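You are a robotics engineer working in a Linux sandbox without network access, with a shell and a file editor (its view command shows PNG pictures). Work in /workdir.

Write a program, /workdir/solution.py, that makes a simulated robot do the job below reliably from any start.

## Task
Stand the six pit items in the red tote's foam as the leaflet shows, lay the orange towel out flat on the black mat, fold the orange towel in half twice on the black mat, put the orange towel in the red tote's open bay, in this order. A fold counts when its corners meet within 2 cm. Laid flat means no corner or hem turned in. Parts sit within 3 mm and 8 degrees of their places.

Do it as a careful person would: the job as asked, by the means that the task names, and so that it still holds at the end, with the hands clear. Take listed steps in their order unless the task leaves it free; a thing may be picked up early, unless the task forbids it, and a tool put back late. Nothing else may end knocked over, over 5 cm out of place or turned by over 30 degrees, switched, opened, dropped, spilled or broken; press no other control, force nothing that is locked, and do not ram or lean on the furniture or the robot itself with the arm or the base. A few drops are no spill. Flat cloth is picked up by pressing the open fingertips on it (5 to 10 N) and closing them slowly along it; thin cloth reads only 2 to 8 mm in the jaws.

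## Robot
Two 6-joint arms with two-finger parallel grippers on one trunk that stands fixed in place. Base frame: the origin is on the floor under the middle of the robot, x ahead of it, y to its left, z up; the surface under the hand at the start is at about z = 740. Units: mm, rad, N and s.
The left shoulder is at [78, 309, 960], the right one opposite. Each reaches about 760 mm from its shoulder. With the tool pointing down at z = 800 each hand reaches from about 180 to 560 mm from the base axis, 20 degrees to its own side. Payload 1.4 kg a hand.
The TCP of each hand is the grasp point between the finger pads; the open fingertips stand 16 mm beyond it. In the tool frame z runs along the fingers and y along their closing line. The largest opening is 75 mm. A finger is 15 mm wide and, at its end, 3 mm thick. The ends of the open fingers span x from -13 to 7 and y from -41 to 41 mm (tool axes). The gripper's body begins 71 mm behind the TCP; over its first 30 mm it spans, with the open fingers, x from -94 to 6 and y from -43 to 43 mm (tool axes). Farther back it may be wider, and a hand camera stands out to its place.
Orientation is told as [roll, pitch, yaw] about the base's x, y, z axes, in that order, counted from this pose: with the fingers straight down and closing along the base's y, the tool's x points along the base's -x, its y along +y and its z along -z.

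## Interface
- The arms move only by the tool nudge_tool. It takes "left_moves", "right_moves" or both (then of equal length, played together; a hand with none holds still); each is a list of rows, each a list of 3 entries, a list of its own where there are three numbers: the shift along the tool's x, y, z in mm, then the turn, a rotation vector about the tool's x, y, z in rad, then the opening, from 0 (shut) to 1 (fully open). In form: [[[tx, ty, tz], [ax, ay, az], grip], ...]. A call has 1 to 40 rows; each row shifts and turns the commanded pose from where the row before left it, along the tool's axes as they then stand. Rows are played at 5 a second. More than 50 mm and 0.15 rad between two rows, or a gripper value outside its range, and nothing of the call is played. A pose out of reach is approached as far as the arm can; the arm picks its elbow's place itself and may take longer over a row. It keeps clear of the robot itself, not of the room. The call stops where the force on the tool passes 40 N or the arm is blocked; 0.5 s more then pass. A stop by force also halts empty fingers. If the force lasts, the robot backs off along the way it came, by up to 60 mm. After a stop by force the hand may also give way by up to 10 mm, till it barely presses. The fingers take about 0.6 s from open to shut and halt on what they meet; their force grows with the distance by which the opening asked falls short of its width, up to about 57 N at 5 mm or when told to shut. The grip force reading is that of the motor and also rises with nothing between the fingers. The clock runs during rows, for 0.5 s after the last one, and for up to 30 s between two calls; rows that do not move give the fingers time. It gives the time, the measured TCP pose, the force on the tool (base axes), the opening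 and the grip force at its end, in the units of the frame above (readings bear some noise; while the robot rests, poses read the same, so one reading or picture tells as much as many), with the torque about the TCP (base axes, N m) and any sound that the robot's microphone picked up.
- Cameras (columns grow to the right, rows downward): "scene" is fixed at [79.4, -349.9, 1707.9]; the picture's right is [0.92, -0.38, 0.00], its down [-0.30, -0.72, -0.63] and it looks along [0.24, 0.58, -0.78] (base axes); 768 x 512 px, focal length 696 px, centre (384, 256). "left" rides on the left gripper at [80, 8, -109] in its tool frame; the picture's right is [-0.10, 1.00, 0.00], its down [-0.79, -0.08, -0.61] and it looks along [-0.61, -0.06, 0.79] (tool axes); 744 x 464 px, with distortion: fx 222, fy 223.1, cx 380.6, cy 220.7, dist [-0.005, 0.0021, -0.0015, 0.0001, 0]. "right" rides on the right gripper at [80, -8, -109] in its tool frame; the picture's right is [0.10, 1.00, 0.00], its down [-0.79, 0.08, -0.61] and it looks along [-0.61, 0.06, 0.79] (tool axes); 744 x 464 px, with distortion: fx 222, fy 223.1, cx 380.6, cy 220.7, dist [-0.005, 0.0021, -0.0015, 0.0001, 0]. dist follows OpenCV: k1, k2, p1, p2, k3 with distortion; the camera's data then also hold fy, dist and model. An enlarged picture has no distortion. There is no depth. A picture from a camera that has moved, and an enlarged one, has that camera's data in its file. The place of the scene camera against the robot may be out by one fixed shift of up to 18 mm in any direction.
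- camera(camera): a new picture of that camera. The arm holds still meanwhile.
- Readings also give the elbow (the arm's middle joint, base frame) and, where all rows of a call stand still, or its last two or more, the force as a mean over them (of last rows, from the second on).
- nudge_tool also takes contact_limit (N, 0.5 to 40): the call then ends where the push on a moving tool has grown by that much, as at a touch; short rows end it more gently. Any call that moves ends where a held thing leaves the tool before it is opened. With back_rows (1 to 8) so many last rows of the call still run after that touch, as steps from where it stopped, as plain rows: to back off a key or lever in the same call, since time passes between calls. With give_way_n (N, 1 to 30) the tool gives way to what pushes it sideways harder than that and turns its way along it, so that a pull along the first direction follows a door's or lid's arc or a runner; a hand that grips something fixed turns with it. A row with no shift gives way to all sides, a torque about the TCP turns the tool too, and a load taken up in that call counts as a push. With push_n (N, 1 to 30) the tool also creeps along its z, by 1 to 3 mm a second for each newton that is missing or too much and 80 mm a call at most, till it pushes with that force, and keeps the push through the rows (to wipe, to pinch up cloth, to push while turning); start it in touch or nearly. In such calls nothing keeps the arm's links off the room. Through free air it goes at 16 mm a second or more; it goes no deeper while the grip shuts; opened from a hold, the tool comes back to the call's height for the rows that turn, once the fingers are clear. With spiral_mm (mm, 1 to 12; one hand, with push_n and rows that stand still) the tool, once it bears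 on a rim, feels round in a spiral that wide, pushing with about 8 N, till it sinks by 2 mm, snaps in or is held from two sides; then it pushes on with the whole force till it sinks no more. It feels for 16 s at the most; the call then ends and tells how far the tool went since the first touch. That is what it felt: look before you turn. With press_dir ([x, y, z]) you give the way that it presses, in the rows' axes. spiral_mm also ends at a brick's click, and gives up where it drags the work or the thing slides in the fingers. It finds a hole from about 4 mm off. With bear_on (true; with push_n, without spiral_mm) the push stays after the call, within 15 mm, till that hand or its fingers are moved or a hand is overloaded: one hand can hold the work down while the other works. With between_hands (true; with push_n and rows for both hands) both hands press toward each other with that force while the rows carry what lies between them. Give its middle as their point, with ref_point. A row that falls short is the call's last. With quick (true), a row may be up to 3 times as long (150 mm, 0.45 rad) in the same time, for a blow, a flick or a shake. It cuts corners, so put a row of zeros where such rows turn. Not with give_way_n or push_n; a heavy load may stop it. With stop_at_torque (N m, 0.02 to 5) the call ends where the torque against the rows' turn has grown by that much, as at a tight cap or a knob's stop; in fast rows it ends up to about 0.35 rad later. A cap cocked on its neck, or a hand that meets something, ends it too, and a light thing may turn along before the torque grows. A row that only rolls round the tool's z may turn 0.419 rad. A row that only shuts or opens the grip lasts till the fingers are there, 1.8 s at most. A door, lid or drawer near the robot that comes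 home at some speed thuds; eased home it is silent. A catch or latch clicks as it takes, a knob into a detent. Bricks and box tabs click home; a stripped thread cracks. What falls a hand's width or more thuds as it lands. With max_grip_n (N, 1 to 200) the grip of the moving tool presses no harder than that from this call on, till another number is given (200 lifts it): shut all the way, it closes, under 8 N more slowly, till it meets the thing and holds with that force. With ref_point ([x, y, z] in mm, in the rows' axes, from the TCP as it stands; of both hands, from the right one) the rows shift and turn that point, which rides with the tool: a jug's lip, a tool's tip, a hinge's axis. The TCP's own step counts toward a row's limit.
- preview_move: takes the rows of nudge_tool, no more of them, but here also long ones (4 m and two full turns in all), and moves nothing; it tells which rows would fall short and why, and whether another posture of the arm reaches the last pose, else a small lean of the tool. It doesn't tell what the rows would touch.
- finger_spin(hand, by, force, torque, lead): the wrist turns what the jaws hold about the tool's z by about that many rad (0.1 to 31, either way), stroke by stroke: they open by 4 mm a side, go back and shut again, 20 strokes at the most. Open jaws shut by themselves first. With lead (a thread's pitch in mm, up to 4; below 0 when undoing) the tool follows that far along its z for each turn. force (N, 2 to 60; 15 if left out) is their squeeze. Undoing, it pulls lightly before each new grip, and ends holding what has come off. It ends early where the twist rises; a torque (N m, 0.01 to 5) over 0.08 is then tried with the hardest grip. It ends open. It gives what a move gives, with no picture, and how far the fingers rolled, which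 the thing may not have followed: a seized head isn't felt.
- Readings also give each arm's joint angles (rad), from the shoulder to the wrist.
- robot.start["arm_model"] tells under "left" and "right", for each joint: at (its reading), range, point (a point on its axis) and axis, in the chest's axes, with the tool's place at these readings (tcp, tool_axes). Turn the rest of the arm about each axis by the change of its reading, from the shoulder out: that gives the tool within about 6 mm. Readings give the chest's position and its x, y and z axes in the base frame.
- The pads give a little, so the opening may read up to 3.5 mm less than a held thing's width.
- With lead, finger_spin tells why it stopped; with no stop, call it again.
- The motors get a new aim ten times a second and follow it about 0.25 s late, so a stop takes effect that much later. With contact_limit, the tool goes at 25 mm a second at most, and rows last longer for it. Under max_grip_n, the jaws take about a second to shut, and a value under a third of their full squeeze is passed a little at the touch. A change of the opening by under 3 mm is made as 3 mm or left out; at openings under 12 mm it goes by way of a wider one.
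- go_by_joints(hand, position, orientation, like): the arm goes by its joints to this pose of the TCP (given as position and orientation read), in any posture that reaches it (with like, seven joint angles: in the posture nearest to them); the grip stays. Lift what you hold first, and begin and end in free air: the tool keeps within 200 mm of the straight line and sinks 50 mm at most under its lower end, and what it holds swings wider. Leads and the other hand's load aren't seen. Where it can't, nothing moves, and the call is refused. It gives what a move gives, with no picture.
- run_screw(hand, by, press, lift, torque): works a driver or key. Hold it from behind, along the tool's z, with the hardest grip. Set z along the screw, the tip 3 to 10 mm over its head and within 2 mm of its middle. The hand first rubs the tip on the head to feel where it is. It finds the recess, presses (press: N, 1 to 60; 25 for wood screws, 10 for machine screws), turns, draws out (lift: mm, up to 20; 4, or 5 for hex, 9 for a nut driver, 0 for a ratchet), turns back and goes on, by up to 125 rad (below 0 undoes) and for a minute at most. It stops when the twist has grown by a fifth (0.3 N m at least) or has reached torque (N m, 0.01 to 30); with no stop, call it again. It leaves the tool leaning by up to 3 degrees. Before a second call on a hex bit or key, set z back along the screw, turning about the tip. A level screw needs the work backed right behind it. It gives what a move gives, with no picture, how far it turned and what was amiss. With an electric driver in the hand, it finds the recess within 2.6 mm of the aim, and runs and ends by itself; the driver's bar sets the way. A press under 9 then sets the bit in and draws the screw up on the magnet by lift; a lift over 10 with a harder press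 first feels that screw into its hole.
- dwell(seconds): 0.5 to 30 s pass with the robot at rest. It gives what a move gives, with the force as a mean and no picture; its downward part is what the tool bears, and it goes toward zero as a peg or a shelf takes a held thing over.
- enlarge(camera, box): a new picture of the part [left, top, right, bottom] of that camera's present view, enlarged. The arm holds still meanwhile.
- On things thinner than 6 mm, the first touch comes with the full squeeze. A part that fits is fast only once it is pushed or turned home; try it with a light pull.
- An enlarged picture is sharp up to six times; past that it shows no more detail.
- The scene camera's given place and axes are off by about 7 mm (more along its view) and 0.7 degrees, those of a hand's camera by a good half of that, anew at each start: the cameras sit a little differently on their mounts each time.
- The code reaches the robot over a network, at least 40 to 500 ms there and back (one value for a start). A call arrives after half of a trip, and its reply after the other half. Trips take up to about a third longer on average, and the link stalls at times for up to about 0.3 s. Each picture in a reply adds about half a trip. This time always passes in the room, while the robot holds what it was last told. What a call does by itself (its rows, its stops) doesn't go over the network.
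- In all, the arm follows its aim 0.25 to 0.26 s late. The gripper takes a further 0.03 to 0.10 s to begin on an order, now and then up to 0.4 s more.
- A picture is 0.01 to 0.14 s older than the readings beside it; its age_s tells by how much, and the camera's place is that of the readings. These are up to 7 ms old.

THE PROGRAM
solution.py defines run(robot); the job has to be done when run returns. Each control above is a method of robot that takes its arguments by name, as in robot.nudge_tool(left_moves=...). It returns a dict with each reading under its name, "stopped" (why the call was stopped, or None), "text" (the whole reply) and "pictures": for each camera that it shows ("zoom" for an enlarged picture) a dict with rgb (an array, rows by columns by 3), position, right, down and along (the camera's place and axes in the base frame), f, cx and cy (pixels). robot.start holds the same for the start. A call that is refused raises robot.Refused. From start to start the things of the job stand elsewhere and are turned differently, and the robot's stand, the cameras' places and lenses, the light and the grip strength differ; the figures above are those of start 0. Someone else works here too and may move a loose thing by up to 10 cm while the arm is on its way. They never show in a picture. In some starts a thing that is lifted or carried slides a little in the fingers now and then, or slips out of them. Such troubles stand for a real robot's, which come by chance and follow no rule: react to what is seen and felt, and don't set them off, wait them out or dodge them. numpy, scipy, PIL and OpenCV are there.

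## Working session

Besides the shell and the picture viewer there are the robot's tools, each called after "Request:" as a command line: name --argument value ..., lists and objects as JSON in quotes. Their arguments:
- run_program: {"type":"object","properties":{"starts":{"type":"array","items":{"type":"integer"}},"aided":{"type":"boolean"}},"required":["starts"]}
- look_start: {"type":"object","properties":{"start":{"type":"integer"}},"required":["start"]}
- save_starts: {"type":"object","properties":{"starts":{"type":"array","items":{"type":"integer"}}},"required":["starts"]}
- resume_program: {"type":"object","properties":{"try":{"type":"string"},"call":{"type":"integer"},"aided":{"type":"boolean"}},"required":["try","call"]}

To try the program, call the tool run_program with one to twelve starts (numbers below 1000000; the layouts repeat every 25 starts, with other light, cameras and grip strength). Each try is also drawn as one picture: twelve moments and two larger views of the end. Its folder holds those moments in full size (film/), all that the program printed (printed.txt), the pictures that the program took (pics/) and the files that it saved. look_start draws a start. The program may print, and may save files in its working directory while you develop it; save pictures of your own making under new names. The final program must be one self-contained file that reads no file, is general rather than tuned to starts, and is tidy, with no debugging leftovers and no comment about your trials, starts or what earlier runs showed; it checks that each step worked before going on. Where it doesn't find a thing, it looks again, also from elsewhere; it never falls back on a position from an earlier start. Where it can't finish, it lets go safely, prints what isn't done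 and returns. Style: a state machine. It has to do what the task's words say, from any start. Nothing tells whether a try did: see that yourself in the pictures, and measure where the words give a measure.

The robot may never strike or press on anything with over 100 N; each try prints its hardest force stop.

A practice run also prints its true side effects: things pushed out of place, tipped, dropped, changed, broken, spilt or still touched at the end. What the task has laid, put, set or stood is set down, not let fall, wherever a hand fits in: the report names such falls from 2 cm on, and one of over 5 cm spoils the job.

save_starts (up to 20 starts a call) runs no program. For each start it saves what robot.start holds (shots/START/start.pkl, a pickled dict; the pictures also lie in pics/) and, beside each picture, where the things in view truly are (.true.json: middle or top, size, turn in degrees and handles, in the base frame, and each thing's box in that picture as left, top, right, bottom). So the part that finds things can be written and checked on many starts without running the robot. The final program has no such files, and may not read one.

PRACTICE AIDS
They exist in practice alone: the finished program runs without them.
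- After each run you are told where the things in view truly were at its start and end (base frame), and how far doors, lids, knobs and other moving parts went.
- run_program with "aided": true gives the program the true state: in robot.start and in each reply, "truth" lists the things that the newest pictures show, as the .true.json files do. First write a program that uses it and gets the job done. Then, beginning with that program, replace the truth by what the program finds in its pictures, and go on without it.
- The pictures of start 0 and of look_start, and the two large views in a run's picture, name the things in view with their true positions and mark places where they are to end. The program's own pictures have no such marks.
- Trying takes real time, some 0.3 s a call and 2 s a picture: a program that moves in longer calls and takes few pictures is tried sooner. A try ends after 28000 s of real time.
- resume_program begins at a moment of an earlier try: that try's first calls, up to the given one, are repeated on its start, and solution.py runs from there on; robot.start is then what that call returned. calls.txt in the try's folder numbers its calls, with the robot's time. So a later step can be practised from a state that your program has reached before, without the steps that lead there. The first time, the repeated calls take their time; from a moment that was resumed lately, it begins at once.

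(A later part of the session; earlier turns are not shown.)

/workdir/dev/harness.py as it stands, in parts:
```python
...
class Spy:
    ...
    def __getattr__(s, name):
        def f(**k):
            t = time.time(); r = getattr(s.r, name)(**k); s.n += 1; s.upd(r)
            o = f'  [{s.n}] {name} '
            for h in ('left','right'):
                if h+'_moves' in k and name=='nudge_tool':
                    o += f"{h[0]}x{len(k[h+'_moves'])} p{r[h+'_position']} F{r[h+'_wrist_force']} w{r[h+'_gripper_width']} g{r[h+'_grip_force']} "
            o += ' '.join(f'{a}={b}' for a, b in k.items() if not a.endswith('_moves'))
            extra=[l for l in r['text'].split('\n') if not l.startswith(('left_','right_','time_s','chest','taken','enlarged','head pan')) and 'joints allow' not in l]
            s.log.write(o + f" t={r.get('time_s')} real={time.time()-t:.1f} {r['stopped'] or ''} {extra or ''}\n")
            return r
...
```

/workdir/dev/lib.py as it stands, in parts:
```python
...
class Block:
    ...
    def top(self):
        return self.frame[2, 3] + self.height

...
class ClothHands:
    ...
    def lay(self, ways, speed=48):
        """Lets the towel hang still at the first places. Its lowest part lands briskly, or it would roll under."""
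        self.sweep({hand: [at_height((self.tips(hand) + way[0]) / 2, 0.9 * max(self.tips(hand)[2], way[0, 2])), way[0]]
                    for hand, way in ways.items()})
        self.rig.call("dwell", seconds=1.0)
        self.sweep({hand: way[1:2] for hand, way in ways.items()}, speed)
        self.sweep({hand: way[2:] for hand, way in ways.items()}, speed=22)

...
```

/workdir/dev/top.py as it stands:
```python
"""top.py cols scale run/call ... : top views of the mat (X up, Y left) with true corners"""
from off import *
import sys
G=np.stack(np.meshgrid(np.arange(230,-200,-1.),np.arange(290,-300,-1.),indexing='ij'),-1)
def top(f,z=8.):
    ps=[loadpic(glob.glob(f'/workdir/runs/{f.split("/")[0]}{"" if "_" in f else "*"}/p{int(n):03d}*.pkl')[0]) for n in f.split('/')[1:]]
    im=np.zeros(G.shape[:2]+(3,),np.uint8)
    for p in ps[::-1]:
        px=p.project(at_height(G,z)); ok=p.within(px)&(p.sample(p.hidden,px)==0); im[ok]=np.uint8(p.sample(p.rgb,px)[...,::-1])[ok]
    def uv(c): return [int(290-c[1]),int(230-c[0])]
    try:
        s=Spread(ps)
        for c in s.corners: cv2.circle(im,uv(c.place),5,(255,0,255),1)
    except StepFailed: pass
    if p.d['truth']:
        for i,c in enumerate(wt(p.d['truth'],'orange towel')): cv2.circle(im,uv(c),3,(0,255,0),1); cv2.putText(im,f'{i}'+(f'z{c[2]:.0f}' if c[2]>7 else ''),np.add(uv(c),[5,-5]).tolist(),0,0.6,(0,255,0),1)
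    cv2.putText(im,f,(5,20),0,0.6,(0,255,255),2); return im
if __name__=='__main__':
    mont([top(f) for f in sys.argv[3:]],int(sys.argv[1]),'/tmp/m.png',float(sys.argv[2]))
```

```bash
cd /workdir/dev; sed -i "s/and 'joints allow' not in l\]/and 'joints allow' not in l and 'stops so far' not in l and l!=r['stopped']]/" harness.py; cat seq.py; python3 seq.py 6 0.5 084_start115
```

```text
"""seq.py cols scale run... : top view at every survey, with the pinches that followed"""
from top import *
import re
ims=[]
for run in sys.argv[3:]:
    run,_,sl=run.partition(':'); L=open(glob.glob(f'/workdir/runs/{run}/log.txt')[0]).read().split('\n'); cams=[]; mine=[]; on=False; y=0
    for l in L:
        if l.startswith(('STATE inspect','STATE check_')): cams=[]; on=True
        m=re.match(r'\s*\[(\d+)\] camera camera=(left|right)',l)
        if m and on: cams.append(m[1])
        if l.startswith('  BOX') and cams: mine.append(top('/'.join([run]+cams))); on=False; y=45; cv2.putText(mine[-1],l.split()[1],(5,y),0,0.8,(255,255,255),2)
        m=re.match(r'\s*PINCH (\w+) \[\s*(\S+)\s+(\S+)\s*\] closing (\S+)',l)
        if m and mine:
            c=np.array([float(m[2]),float(m[3])]); d=26*bearing(np.radians(float(m[4])))
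            cv2.line(mine[-1],*[[int(290-p[1]),int(230-p[0])] for p in (c-d,c+d)],(255,255,0) if m[1]=='left' else (0,0,255),3)
        if mine and not on and l.startswith(('STATE','  SPAN','Setb')): y+=24; cv2.putText(mine[-1],l.split()[1] if l[:4]!='Setb' else l[9:50],(5,y),0,0.7,(255,255,255),2)
    ims+=eval(f'mine[{sl.replace("-",":") or ":"}]')
mont(ims,int(sys.argv[1]),'/tmp/m.png',float(sys.argv[2]))
```

View /tmp/m.png

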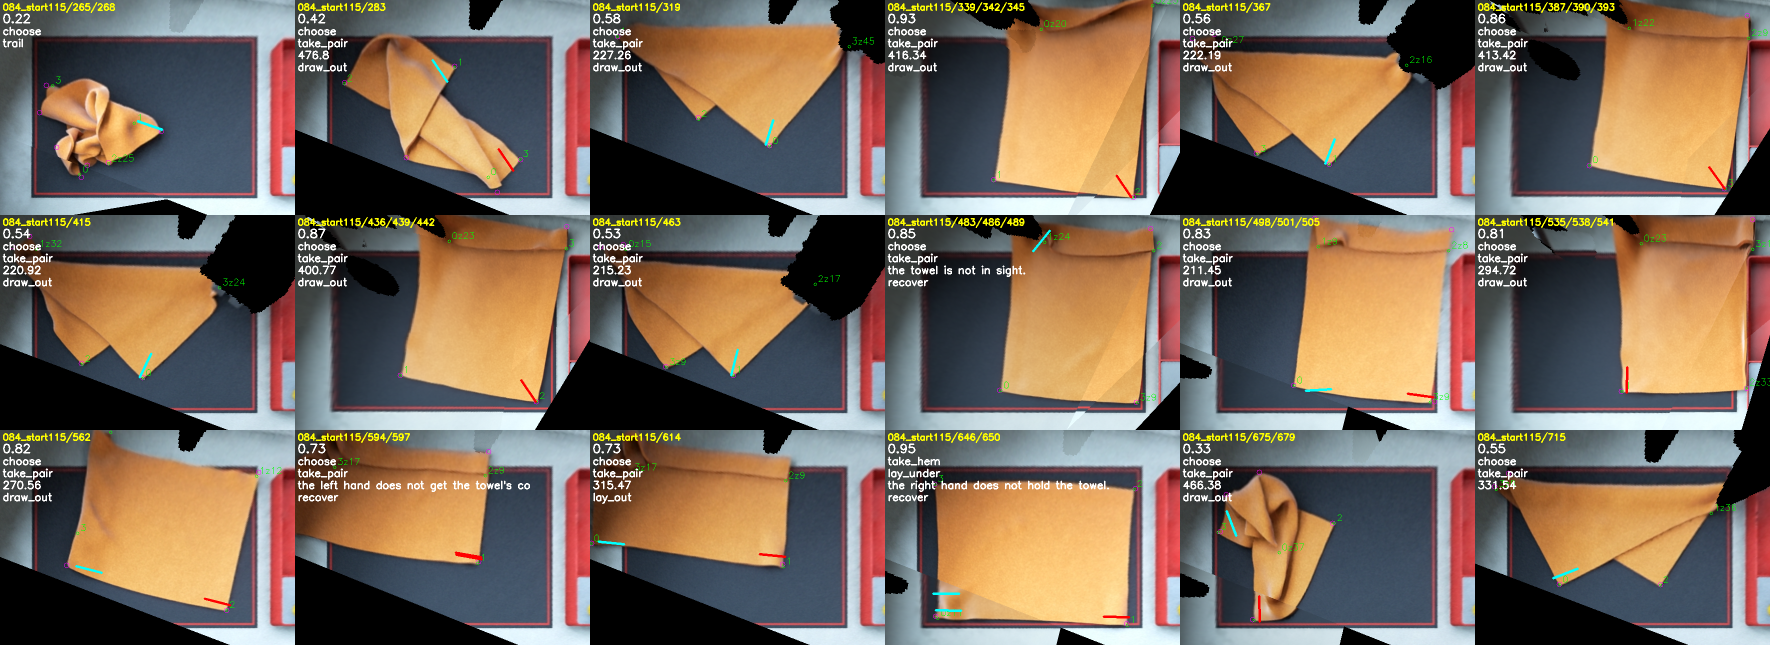

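```bash
cd /workdir/dev; python3 seq.py 7 0.45 084_start104 084_start107
```

```text
(no output)
```

View /tmp/m.png

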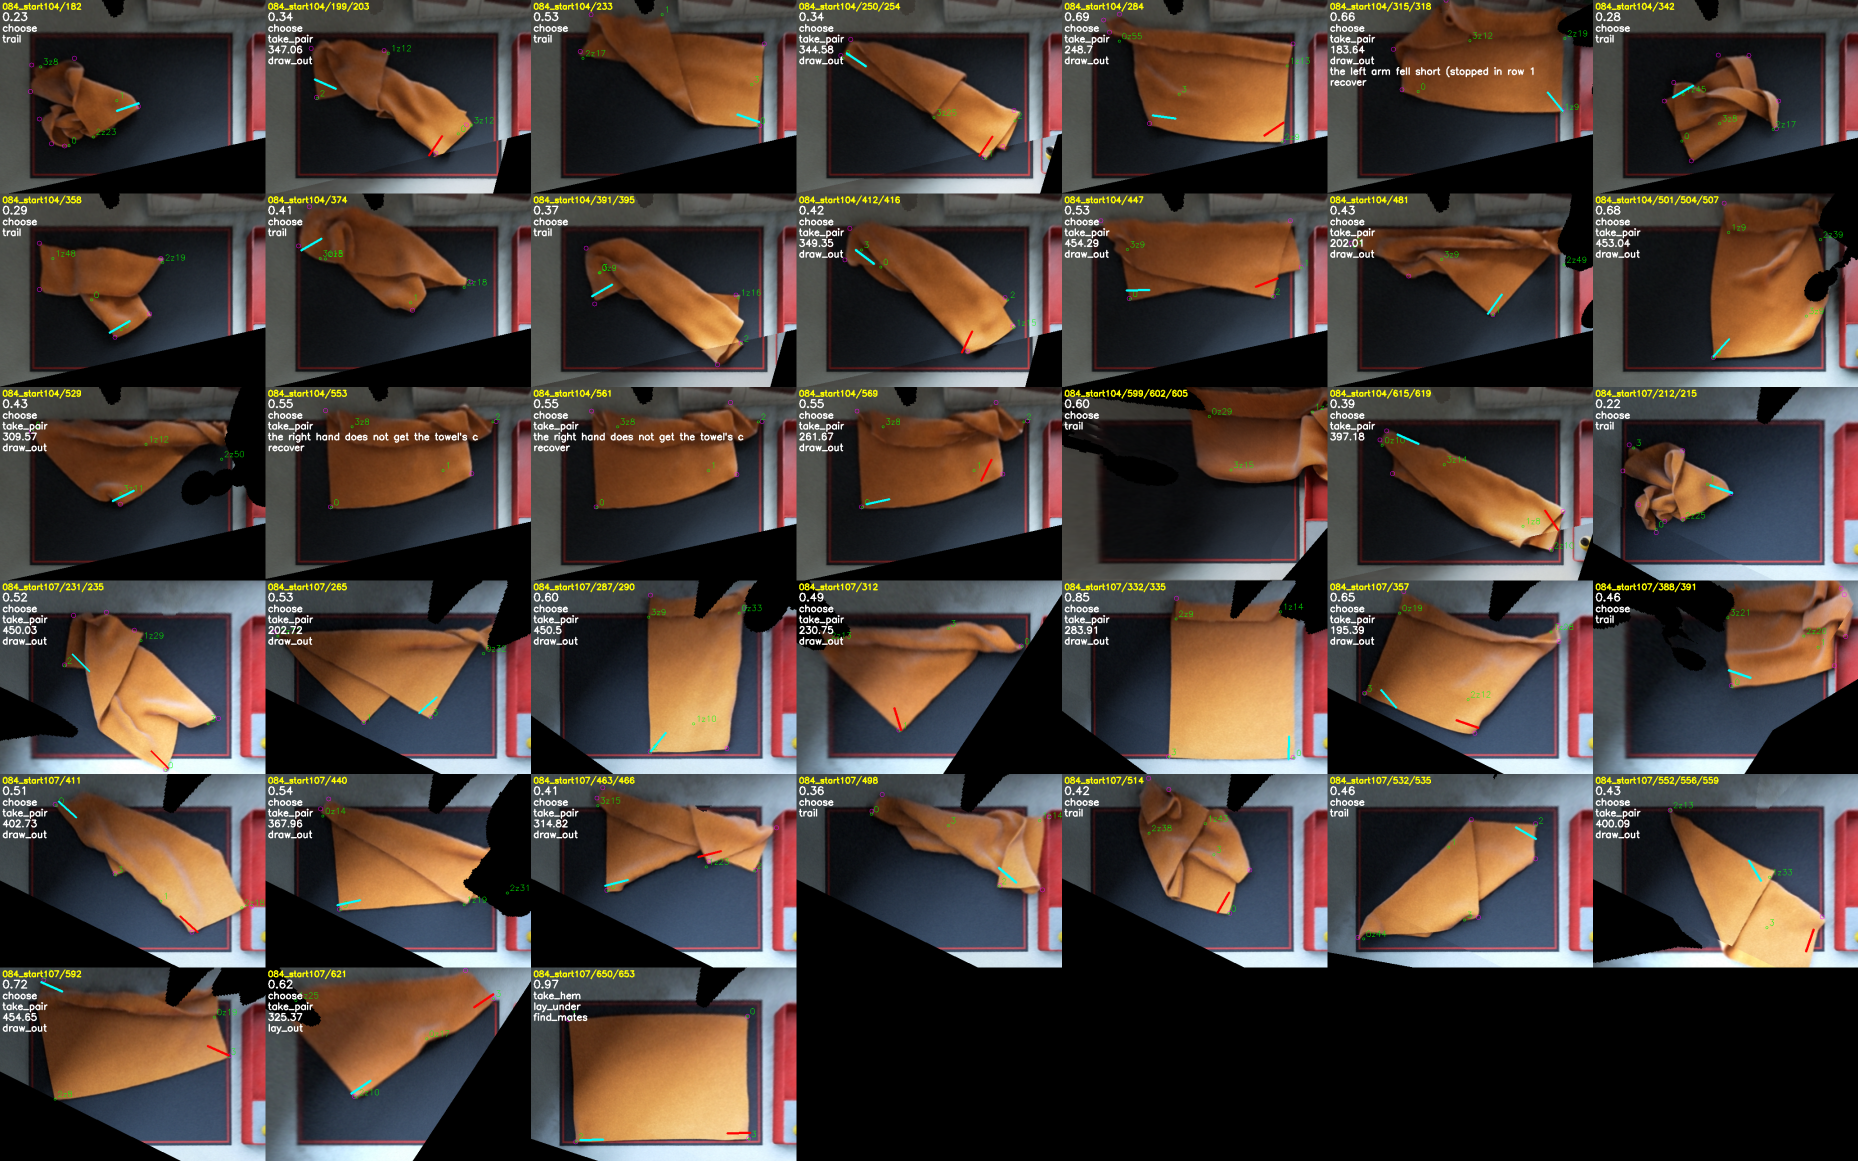

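```bash
cd /workdir/dev; cat > t_land.py <<'EOF'
import re,glob,numpy as np,sys
num=lambda s:np.array([float(x) for x in re.findall(r'-?\d+\.?\d*',s)])
rows=[]
for f in sorted(glob.glob('../runs/08[1-9]*/log.txt')+glob.glob('../runs/09*/log.txt')):
    if len(sys.argv)>1 and not f[8:11]>=sys.argv[1]: continue
    st=lay=box=None; span=0
    for i,l in enumerate(open(f)):
        if l.startswith('  SPAN'): span=num(l)[0]
        if l.startswith('TOWEL stretched'): st=num(l)[:12].reshape(4,3); lay=None
        if l.startswith('STATE'):
            s=l.split()[1]
            if s in('draw_out','lay_out'): kind=s; call=l.split('call')[1].split()[0]
            if s in('recover','trail'): st=None
        if l.startswith('  LAY') and st is not None: lay=num(l).reshape(-1,3)
        if l.startswith('  BOX'): box=l
        if l.startswith('TOWEL  ') and st is not None and lay is not None and len(lay)==6:
            end=num(l)[:12].reshape(4,3); o=np.argsort(st[:,2]); top=st[o[2:]]
            d=top[1,:2]-top[0,:2]; d*=np.sign(d@[-1,1.5]); d/=np.linalg.norm(d); n=np.array([d[1],-d[0]])*(1 if kind=='draw_out' else -1)
            cs=[num(c) for c in re.findall(r'\((.*?)T\)',box)]
            for k in o[:2]:
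                ok=any(np.linalg.norm(c[:2]-end[k,:2])<12 and c[2]<3 for c in cs)
                rows.append((lay[0,2]-(410-st[k,2]),(st[k,:2]-[-40,0])@n,abs((st[k,:2]-[-40,0])@d)-span/2,ok,f[8:-8],call,kind,span,410-st[k,2],top[:,2].min(),num(l)[12]))
            st=None
R=[r for r in rows if r[9]>340]
for r in sorted(R):
    if not r[3]: print('clear %4d curl %4d out %4d'%r[:3],*r[4:])
for lo,hi in((-200,0),(0,25),(25,50),(50,75),(75,100),(100,140),(140,400)):
    print(lo,hi,*['%d/%d'%(sum(r[3] for r in x),len(x)) for x in ([r for r in R if lo<=r[0]<hi and a<=r[1]<b] for a,b in((-300,-30),(-30,0),(0,30),(30,300)))])
EOF
python3 t_land.py | tail -70
```

```text
clear  105 curl  -35 out   61 084_start121 343 draw_out 286.4 170.0 381.0 0.61
clear  105 curl   -5 out   29 084_start104 544 draw_out 309.57 195.0 408.0 0.54
clear  106 curl   47 out -142 081_start96 443 draw_out 452.47 139.0 401.0 0.63
clear  108 curl   16 out  110 084_start109 464 draw_out 229.41 287.0 405.0 0.87
clear  111 curl  104 out  -75 081_start93 603 draw_out 344.05 164.0 407.0 0.39
clear  112 curl  -12 out  -65 081_start93 262 draw_out 392.45 158.0 402.0 0.6
clear  116 curl  119 out  -58 081_start88 519 draw_out 322.81 184.0 402.0 0.41
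clear  121 curl   20 out   -1 081_start95 676 draw_out 314.43 179.0 399.0 0.38
clear  123 curl   21 out -118 084_start104 275 draw_out 344.58 177.0 375.0 0.68
clear  132 curl -112 out  -60 081_start93 411 draw_out 335.72 168.0 411.0 0.35
clear  133 curl  -20 out    5 081_start95 317 draw_out 93.73 287.0 363.0 0.76
clear  133 curl   70 out  -79 081_start88 639 draw_out 232.39 262.0 372.0 0.56
clear  135 curl  108 out -121 081_start95 489 draw_out 326.42 165.0 409.0 0.27
clear  137 curl  -51 out  -95 084_start121 433 draw_out 423.9 133.0 385.0 0.6
clear  138 curl   62 out  -60 084_start104 493 draw_out 202.01 257.0 386.0 0.69
clear  139 curl   13 out   63 081_start81 690 draw_out 293.43 161.0 373.0 0.58
clear  139 curl   55 out -154 081_start79 751 draw_out 457.88 106.0 404.0 0.58
clear  139 curl  103 out -174 081_start79 668 draw_out 456.21 106.0 393.0 0.5
clear  145 curl  -39 out  -27 081_start79 587 draw_out 313.26 130.0 385.0 0.41
clear  146 curl   82 out -156 084_start107 489 draw_out 314.82 129.0 411.0 0.37
clear  147 curl   11 out -133 081_start95 582 draw_out 464.14 143.0 405.0 0.47
clear  152 curl  -18 out  -71 084_start107 432 draw_out 402.73 118.0 344.0 0.58
clear  161 curl   24 out   18 081_start88 354 draw_out 150.68 259.0 378.0 0.53
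clear  161 curl  110 out -151 084_start107 304 draw_out 450.5 84.0 410.0 0.47
clear  164 curl   32 out -177 084_start104 473 draw_out 454.29 81.0 400.0 0.43
clear  165 curl -188 out -168 081_start79 566 draw_out 372.26 80.0 370.0 0.4
clear  169 curl  -43 out   29 081_start88 639 draw_out 232.39 226.0 372.0 0.56
clear  171 curl   28 out  -89 084_start106 620 draw_out 403.39 99.0 397.0 0.53
clear  171 curl   41 out -143 084_start107 613 draw_out 454.65 144.0 398.0 0.63
clear  180 curl  -10 out   32 084_start104 591 draw_out 261.67 240.0 394.0 0.54
clear  181 curl   79 out -204 084_start102 394 draw_out 439.04 64.0 406.0 0.56
clear  183 curl  -22 out  -48 084_start107 489 draw_out 314.82 92.0 411.0 0.37
clear  184 curl   17 out -123 084_start104 544 draw_out 309.57 116.0 408.0 0.54
clear  187 curl   11 out   21 081_start79 721 draw_out 249.65 233.0 392.0 0.61
clear  190 curl  -79 out  -30 084_start104 224 draw_out 347.06 85.0 393.0 0.53
clear  190 curl   27 out -213 081_start95 752 draw_out 479.2 55.0 411.0 0.42
clear  190 curl   61 out -126 084_start100 238 draw_out 317.36 85.0 391.0 0.26
clear  192 curl   44 out -218 084_start104 521 draw_out 453.04 53.0 402.0 0.44
clear  193 curl  -38 out  -13 081_start79 587 draw_out 313.26 82.0 385.0 0.41
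clear  194 curl   29 out   78 084_start104 307 draw_out 248.7 226.0 383.0 0.66
clear  195 curl   42 out    6 084_start121 376 draw_out 240.58 225.0 390.0 0.55
clear  198 curl   40 out  -53 081_start93 262 draw_out 392.45 72.0 402.0 0.6
clear  206 curl  -13 out   66 084_start121 376 draw_out 240.58 214.0 390.0 0.55
clear  210 curl   30 out  -73 081_start81 410 draw_out 403.09 105.0 366.0 0.57
clear  212 curl   58 out  -55 081_start81 547 draw_out 394.02 33.0 392.0 0.54
clear  216 curl  -17 out   72 084_start120 338 draw_out 196.32 224.0 400.0 0.44
clear  216 curl    9 out   74 081_start81 489 draw_out 257.97 204.0 397.0 0.67
clear  219 curl   -7 out   45 084_start100 293 draw_out 136.16 221.0 360.0 0.32
clear  224 curl  -21 out  -76 081_start81 823 draw_out 407.6 91.0 364.0 0.67
clear  226 curl   21 out  -30 081_start95 511 draw_out 324.86 74.0 388.0 0.24
clear  232 curl   25 out  -50 084_start104 591 draw_out 261.67 188.0 394.0 0.54
clear  238 curl  -12 out  -44 084_start100 293 draw_out 136.16 202.0 360.0 0.32
clear  245 curl    3 out   -3 084_start109 709 lay_out 333.16 20.0 402.0 0.61
clear  247 curl    0 out   32 084_start100 238 draw_out 317.36 28.0 391.0 0.26
clear  255 curl   10 out    9 081_start95 464 draw_out 298.79 45.0 410.0 0.44
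clear  261 curl  -18 out    9 081_start95 489 draw_out 326.42 39.0 409.0 0.27
clear  268 curl    5 out   12 081_start95 511 draw_out 324.86 32.0 388.0 0.24
clear  270 curl  -11 out   -3 081_start93 603 draw_out 344.05 5.0 407.0 0.39
clear  274 curl  -18 out   -6 081_start88 519 draw_out 322.81 26.0 402.0 0.41
clear  292 curl -165 out -148 081_start93 411 draw_out 335.72 8.0 411.0 0.35
clear  314 curl  -20 out   43 081_start88 580 draw_out 176.32 151.0 400.0 0.49
clear  419 curl   52 out   11 084_start109 822 draw_out 259.12 46.0 399.0 0.52
clear  422 curl   26 out  -44 084_start120 338 draw_out 196.32 18.0 400.0 0.44
-200 0 0/0 0/0 0/0 0/0
0 25 1/1 2/4 3/3 0/1
25 50 10/13 28/35 17/21 5/8
50 75 10/14 17/19 19/26 16/24
75 100 4/5 7/8 13/18 10/17
100 140 8/11 11/14 6/12 5/13
140 400 7/13 5/17 3/17 3/14
```

```bash
cd /workdir; ls; wc -l src/*.py
```

```text
dev
old
pics
runs
shots
solution.py
src
start0
    19 src/00_head.py
   181 src/10_arm.py
   179 src/20_picture.py
   306 src/25_station.py
   471 src/30_rig.py
   231 src/35_finding.py
   444 src/40_items.py
   421 src/45_cloth.py
   228 src/50_towel.py
   186 src/55_folding.py
    62 src/90_main.py
  2728 total
```

```bash
cd /workdir; cat src/50_towel.py
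```

```text
# ---------------------------------------------------------------- laying the towel flat

HEM = 30.0
DEPTHS = {SHORT_SIDE: LONG_SIDE, LONG_SIDE: SHORT_SIDE, DIAGONAL: 250.0}      # how far the towel extends from such a line
SEARCH_PLACES = ((0, 0), (0, -300), (0, 220), (-150, 0))
FOR_PINCHING = np.array([(-155, -230), (165, 260)])      # lower and upper bounds of a part of the table
FOR_CLOTH = np.array([(-245, -255), (210, 300)])


def astray(places, bounds):
    return (length(places[..., :2] - np.clip(places[..., :2], *bounds)) / 12) ** 2


@dataclass
class Edge:
    """A line on the table, or many: its middle, and the heading across it that leads away from the robot."""
    middle: np.ndarray
    away: float

    @classmethod
    def grid(cls, xs, ys, degrees):
        x, y, away = choices(xs, ys, np.radians(degrees))
        return cls(np.column_stack([x, y]), away)

    def __getitem__(self, index):
        return Edge(self.middle[index], self.away[index])

    @property
    def along(self):
        """Heading from the right hand's end to the left one's."""
        return self.away + np.pi / 2

    def mark(self, hand, span, ahead=0.0, z=0.0):
        beside = SIDE[hand] * span / 2 * bearing(self.along)
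        return at_height(self.middle + beside + np.asarray(ahead)[..., None] * bearing(self.away), z)

    def marks(self, span, *steps):
        """Each hand's marks for steps given as distance beyond the line, and height."""
        return {hand: np.array([self.mark(hand, span, *step) for step in steps]) for hand in HANDS}


class Spreader:
    """States that lay the towel flat. However it is held, a corner hangs lowest, and that lies free once the towel is
    drawn over the mat. So round by round the hands get from the heap to one corner, to two, and to those of an edge.
    Taken by the free corners of an edge, the towel is laid out toward the robot."""

    def __init__(self, rig, cloth, then):
        self.rig, self.cloth, self.then = rig, cloth, then
        self.edge = self.width = self.spread = self.corners = self.held = None
        self.kept, self.let_go = {}, []
        self.rounds = self.repeats = self.misses = 0
        self.chance = np.random.default_rng(0)
        self.turned_back = self.done = False

    def burden(self, ways):
        """How hard it is for the hands to go these ways, and how near the hem hangs to other things at their start."""
        ends = [way[0] for way in ways.values()]
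        room = self.rig.distance(at_height(np.linspace(ends[0], ends[-1], 9), 45.0), ("table", "towel", "rim", "foam")).min(0)
        return sum(self.cloth.strain(hand, way).max(0) for hand, way in ways.items()) + (np.maximum(28 - room, 0) / 15) ** 2

    def begin(self):
        """Chooses which edge of the flat towel faces the robot, and where."""
        plans = []
        for away, width, depth in ((0, LONG_SIDE, SHORT_SIDE), (90, SHORT_SIDE, LONG_SIDE)):
            lines = Edge.grid(np.arange(-40.0, 11, 5), np.arange(-40.0, 41, 5), [away])
            edges = Edge(lines.middle - (depth / 2 + 15) * bearing(lines.away), lines.away)
            costs = (self.burden(edges.marks(width - 2 * HEM, (depth + 35, depth), (HEM, 15))) + depth / 200
                     + sum((off_mat(ends).max(0) / 8) ** 2 for ends in edges.marks(width, (0, 0), (depth, 0)).values())
                     + length(lines.middle) / 30)
            plans.append((costs.min(), edges[costs.argmin()], width))
        _, self.edge, self.width = min(plans, key=lambda plan: plan[0])
        return self.inspect

    def inspect(self):
        self.misses += 1
        self.spread = self.cloth.survey(np.array(SEARCH_PLACES[(self.misses - 1) % len(SEARCH_PLACES)]))
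        self.misses = 0
        slack = min(2 * self.repeats, 6)
        self.done = not self.kept and self.spread.is_neat(0, slack) and off_mat(self.spread.rim).max() < 15 + slack
        if self.done or self.rounds >= 40:
            return self.then if self.done else None
        self.rounds += 1
        return self.choose

    def choose(self):
        """Two corners if they are worth it, or else one to hang the towel from."""
        rig, spread = self.rig, self.spread
        grasps = self.grasps([corner for corner in spread.handles()
                              if all(length(corner.place - kept.place) > 70 for kept in self.kept.values())])
        grasps += [(0.0, hand, corner, rig.joints(hand)) for hand, corner in self.kept.items()]
        grasps = grasps or self.grasps([Corner(place, heading(spread.rim.mean(0) - place), 2.3, 15.0, 9.0)
                                        for place in spread.rim[::60]])
        if not grasps:
            raise StepFailed("no hand reaches the towel")
        _, hand, corner, _ = min(grasps, key=lambda grasp: grasp[0] + self.risk(grasp[2]) + 2 * self.was_held(grasp[2]))
        plans = [(3 + 5 * spread.share + self.risk(corner), self.trail, {hand: corner})]
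        leftward = unit(rig.root("left") - rig.root("right"))[:2]
        for (cost, hand, left, q), (more, other, right, other_q) in itertools.product(grasps, repeat=2):
            line = left.place - right.place
            if (hand, other) == HANDS and length(line) > 70 and unit(line) @ leftward > -0.35:
                plans.append((cost + more + self.pair_cost(left, right) + 0.03 * max(50 - rig.arms_apart(hand, q, other_q), 0),
                              self.take_pair, {hand: left, other: right}))
        _, state, self.corners = min(plans, key=lambda plan: plan[0])
        return state

    def grasps(self, corners):
        """The cost, hand, corner and posture of each pinch that can be made."""
        pinches = [(*self.cloth.pinch_pose(hand, corner), hand, corner) for hand in HANDS for corner in corners]
        return [(cost / 2, hand, corner, self.rig.solve(hand, goal @ FROM_TIPS)[0])
                for goal, cost, hand, corner in pinches if cost < NEVER]

    def risk(self, corner):
        return 3 * min(corner.doubt, 1) + 0.1 * corner.doubt + self.chance.uniform(0, 0.3 + self.rounds / 20)

    def was_held(self, corner):
        return any(length(corner.place - place) < 45 for place in self.let_go)

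    def extents(self, left, right):
        """How far the towel lies beyond the line through two corners, and how far on the robot's side of it."""
        beyond = (self.spread.rim - left.place) @ axes(heading(right.place - left.place))[1]
        return beyond.max(), -beyond.min()

    def pair_cost(self, left, right):
        """How unlike the wanted edge two corners are. It is a free hem, and shares one corner with any other line."""
        beyond, before = self.extents(left, right)
        again = self.was_held(left) + self.was_held(right)
        if self.held == self.width:
            history = (0, 1.5, 1.5 * self.turned_back + 0.7 * self.repeats)[again] + 2 * (before > beyond)
        else:
            history = (3 * bool(self.held), 0, 4)[again]
        return (self.risk(left) + self.risk(right) + min(beyond / 50, before / 50, 2) + history
                + abs(length(left.place - right.place) - self.width) / 200)

    def free_hands(self):
        """Lets go of a kept corner that is not among the chosen ones."""
        for hand, corner in self.kept.items():
            if self.corners.get(hand) is not corner:
                self.cloth.release(hand)
        self.kept = {}

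    def trail(self):
        """Hangs the towel from a corner and draws it out to its length, with an end in the reach of each hand."""
        rig, cloth = self.rig, self.cloth
        (hand, corner), = self.corners.items()
        self.free_hands()
        rig.rest(OTHER[hand])
        if not rig.holds(hand):
            cloth.pinch(hand, corner)
        steps = (-60, 470), (220, 200), (370, 25)
        lines = Edge.grid(np.arange(-120.0, 121, 20), np.arange(-200.0, 201, 20), np.arange(0, 360, 12))
        ways, ends = ({hand: lines.marks(0, *marks)[hand]} for marks in (steps, [(-10, 0), (380, 0)]))
        costs = (self.burden(ways) + astray(1.2 * ends[hand], FOR_PINCHING).max(0) + cloth.jostle(ways).max(0)
                 + np.min([cloth.strain(each, ends[hand][0]) + cloth.strain(OTHER[each], ends[hand][1]) for each in HANDS], 0))
        self.held, self.repeats = None, 0
        return self.lay_down({hand: ways[hand][:, costs.argmin()]})

    def take_pair(self):
        """Pinched cloth stays face up, so the held hem lands flat only with the towel on the side where it lay."""
        left, right = self.corners.values()
        self.free_hands()
        kept = any(map(self.rig.holds, HANDS))
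        self.cloth.pinch_edge(self.corners)
        span = self.cloth.stretch()
        held = min(DEPTHS, key=lambda line: abs(line - 2.5 * HEM - span))
        self.held, self.repeats = held, (self.repeats + 1) * (held == self.held)
        beyond, before = self.extents(left, right)
        clean = (held == self.width and not kept and max(left.doubt, right.doubt) < 1.5 and before < 35
                 and length(left.place - right.place) > self.width - 70)
        self.turned_back = not clean and (kept or beyond > before)
        return self.lay_out if clean else self.draw_out

    def draw_out(self):
        """Lays the towel down away from the robot, so that the corners that hang lowest come to lie in reach."""
        cloth, span = self.cloth, self.cloth.span() - 10
        sure = [hand for hand in HANDS if self.corners[hand].doubt < 1]
        drawn = DEPTHS[self.held] - 25 - 45 * self.turned_back + 25 * (len(sure) < 2)
        steps = (-60, drawn + 65), (0.4 * drawn, 0.55 * drawn), (drawn, 25)
        lines = Edge.grid(np.arange(-180.0, 61, 15), np.arange(-225.0, 151, 15), np.arange(-45, 121, 15))
        ways, hem = lines.marks(span, *steps), lines.marks(130 if self.held == DIAGONAL else span + 70, (0, 0))
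        turn = wrap(lines.along - heading(self.rig.root("left") - self.rig.root("right")))
        costs = (self.burden(ways) + cloth.jostle(ways).max(0) + length(lines.middle - 0.85 * self.edge.middle) / 200 + (turn / 1.2) ** 4
                 + sum(astray(ways[hand][-1], FOR_PINCHING) + astray(hem[hand][0], FOR_CLOTH) for hand in HANDS))
        if self.held == self.width or not sure:
            sequels = {(): {hand: hem[hand][0] for hand in HANDS}}
        else:
            sequels = {(hand,): {hand: ways[hand][-1], OTHER[hand]: hem[hand][0]} for hand in sure}
        totals = {keepers: costs + cloth.jostle(places) / 3 + sum(3 * self.corners[hand].doubt for hand in keepers)
                  + sum(cloth.strain(hand, place) + astray(place, FOR_PINCHING) for hand, place in places.items())
                  for keepers, places in sequels.items()}
        keepers = min(totals, key=lambda keepers: totals[keepers].min())
        return self.lay_down({hand: way[:, totals[keepers].argmin()] for hand, way in ways.items()}, keepers)

    def lay_out(self):
        """The far hem has to land beyond its place: cloth that is pushed rolls under."""
        depth = DEPTHS[self.width]
        steps = (depth + 35, depth - 15), (depth - 100, depth - 145), (HEM - 10, 22)
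        return self.lay_down(self.edge.marks(self.cloth.span() - 8, *steps))

    def lay_down(self, ways, keepers=()):
        """Lays the towel along the ways and lets go, but for a corner that is needed again."""
        cloth = self.cloth
        cloth.lay(ways, BRISK)
        places = {hand: cloth.tips(hand)[:2] + cloth.flap(hand) for hand in ways}
        self.let_go = list(places.values())
        self.kept = {hand: replace(self.corners[hand], place=places[hand], doubt=self.corners[hand].doubt + 0.2) for hand in keepers}
        cloth.release(*set(ways) - set(keepers))
        return self.inspect

    def recover(self):
        """Lowers what the hands hold onto the middle of the mat, or else where they are."""
        rig, cloth = self.rig, self.cloth
        self.held, self.kept, self.let_go = None, {}, []
        rig.blocks.pop("towel", None)
        holders = [hand for hand in HANDS if rig.holds(hand)]
        try:
            for hand in set(HANDS) - set(holders):
                rig.let_go(hand)
                rig.rest(hand)
            for hand in holders:
                cloth.take_hold(hand, rig.tool(hand) @ inverse(FROM_TIPS))
            top = max((cloth.tips(hand)[2] for hand in holders), default=0)
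            if top > 70:
                beside = unit(rig.root("left") - rig.root("right")) * min(cloth.span() / 2, 110)
                cloth.sweep({hand: at_height(SIDE[hand] * beside, np.array([top, 45])) for hand in holders})
        finally:
            for hand in holders:
                rig.let_go(hand)
        return self.inspect
```

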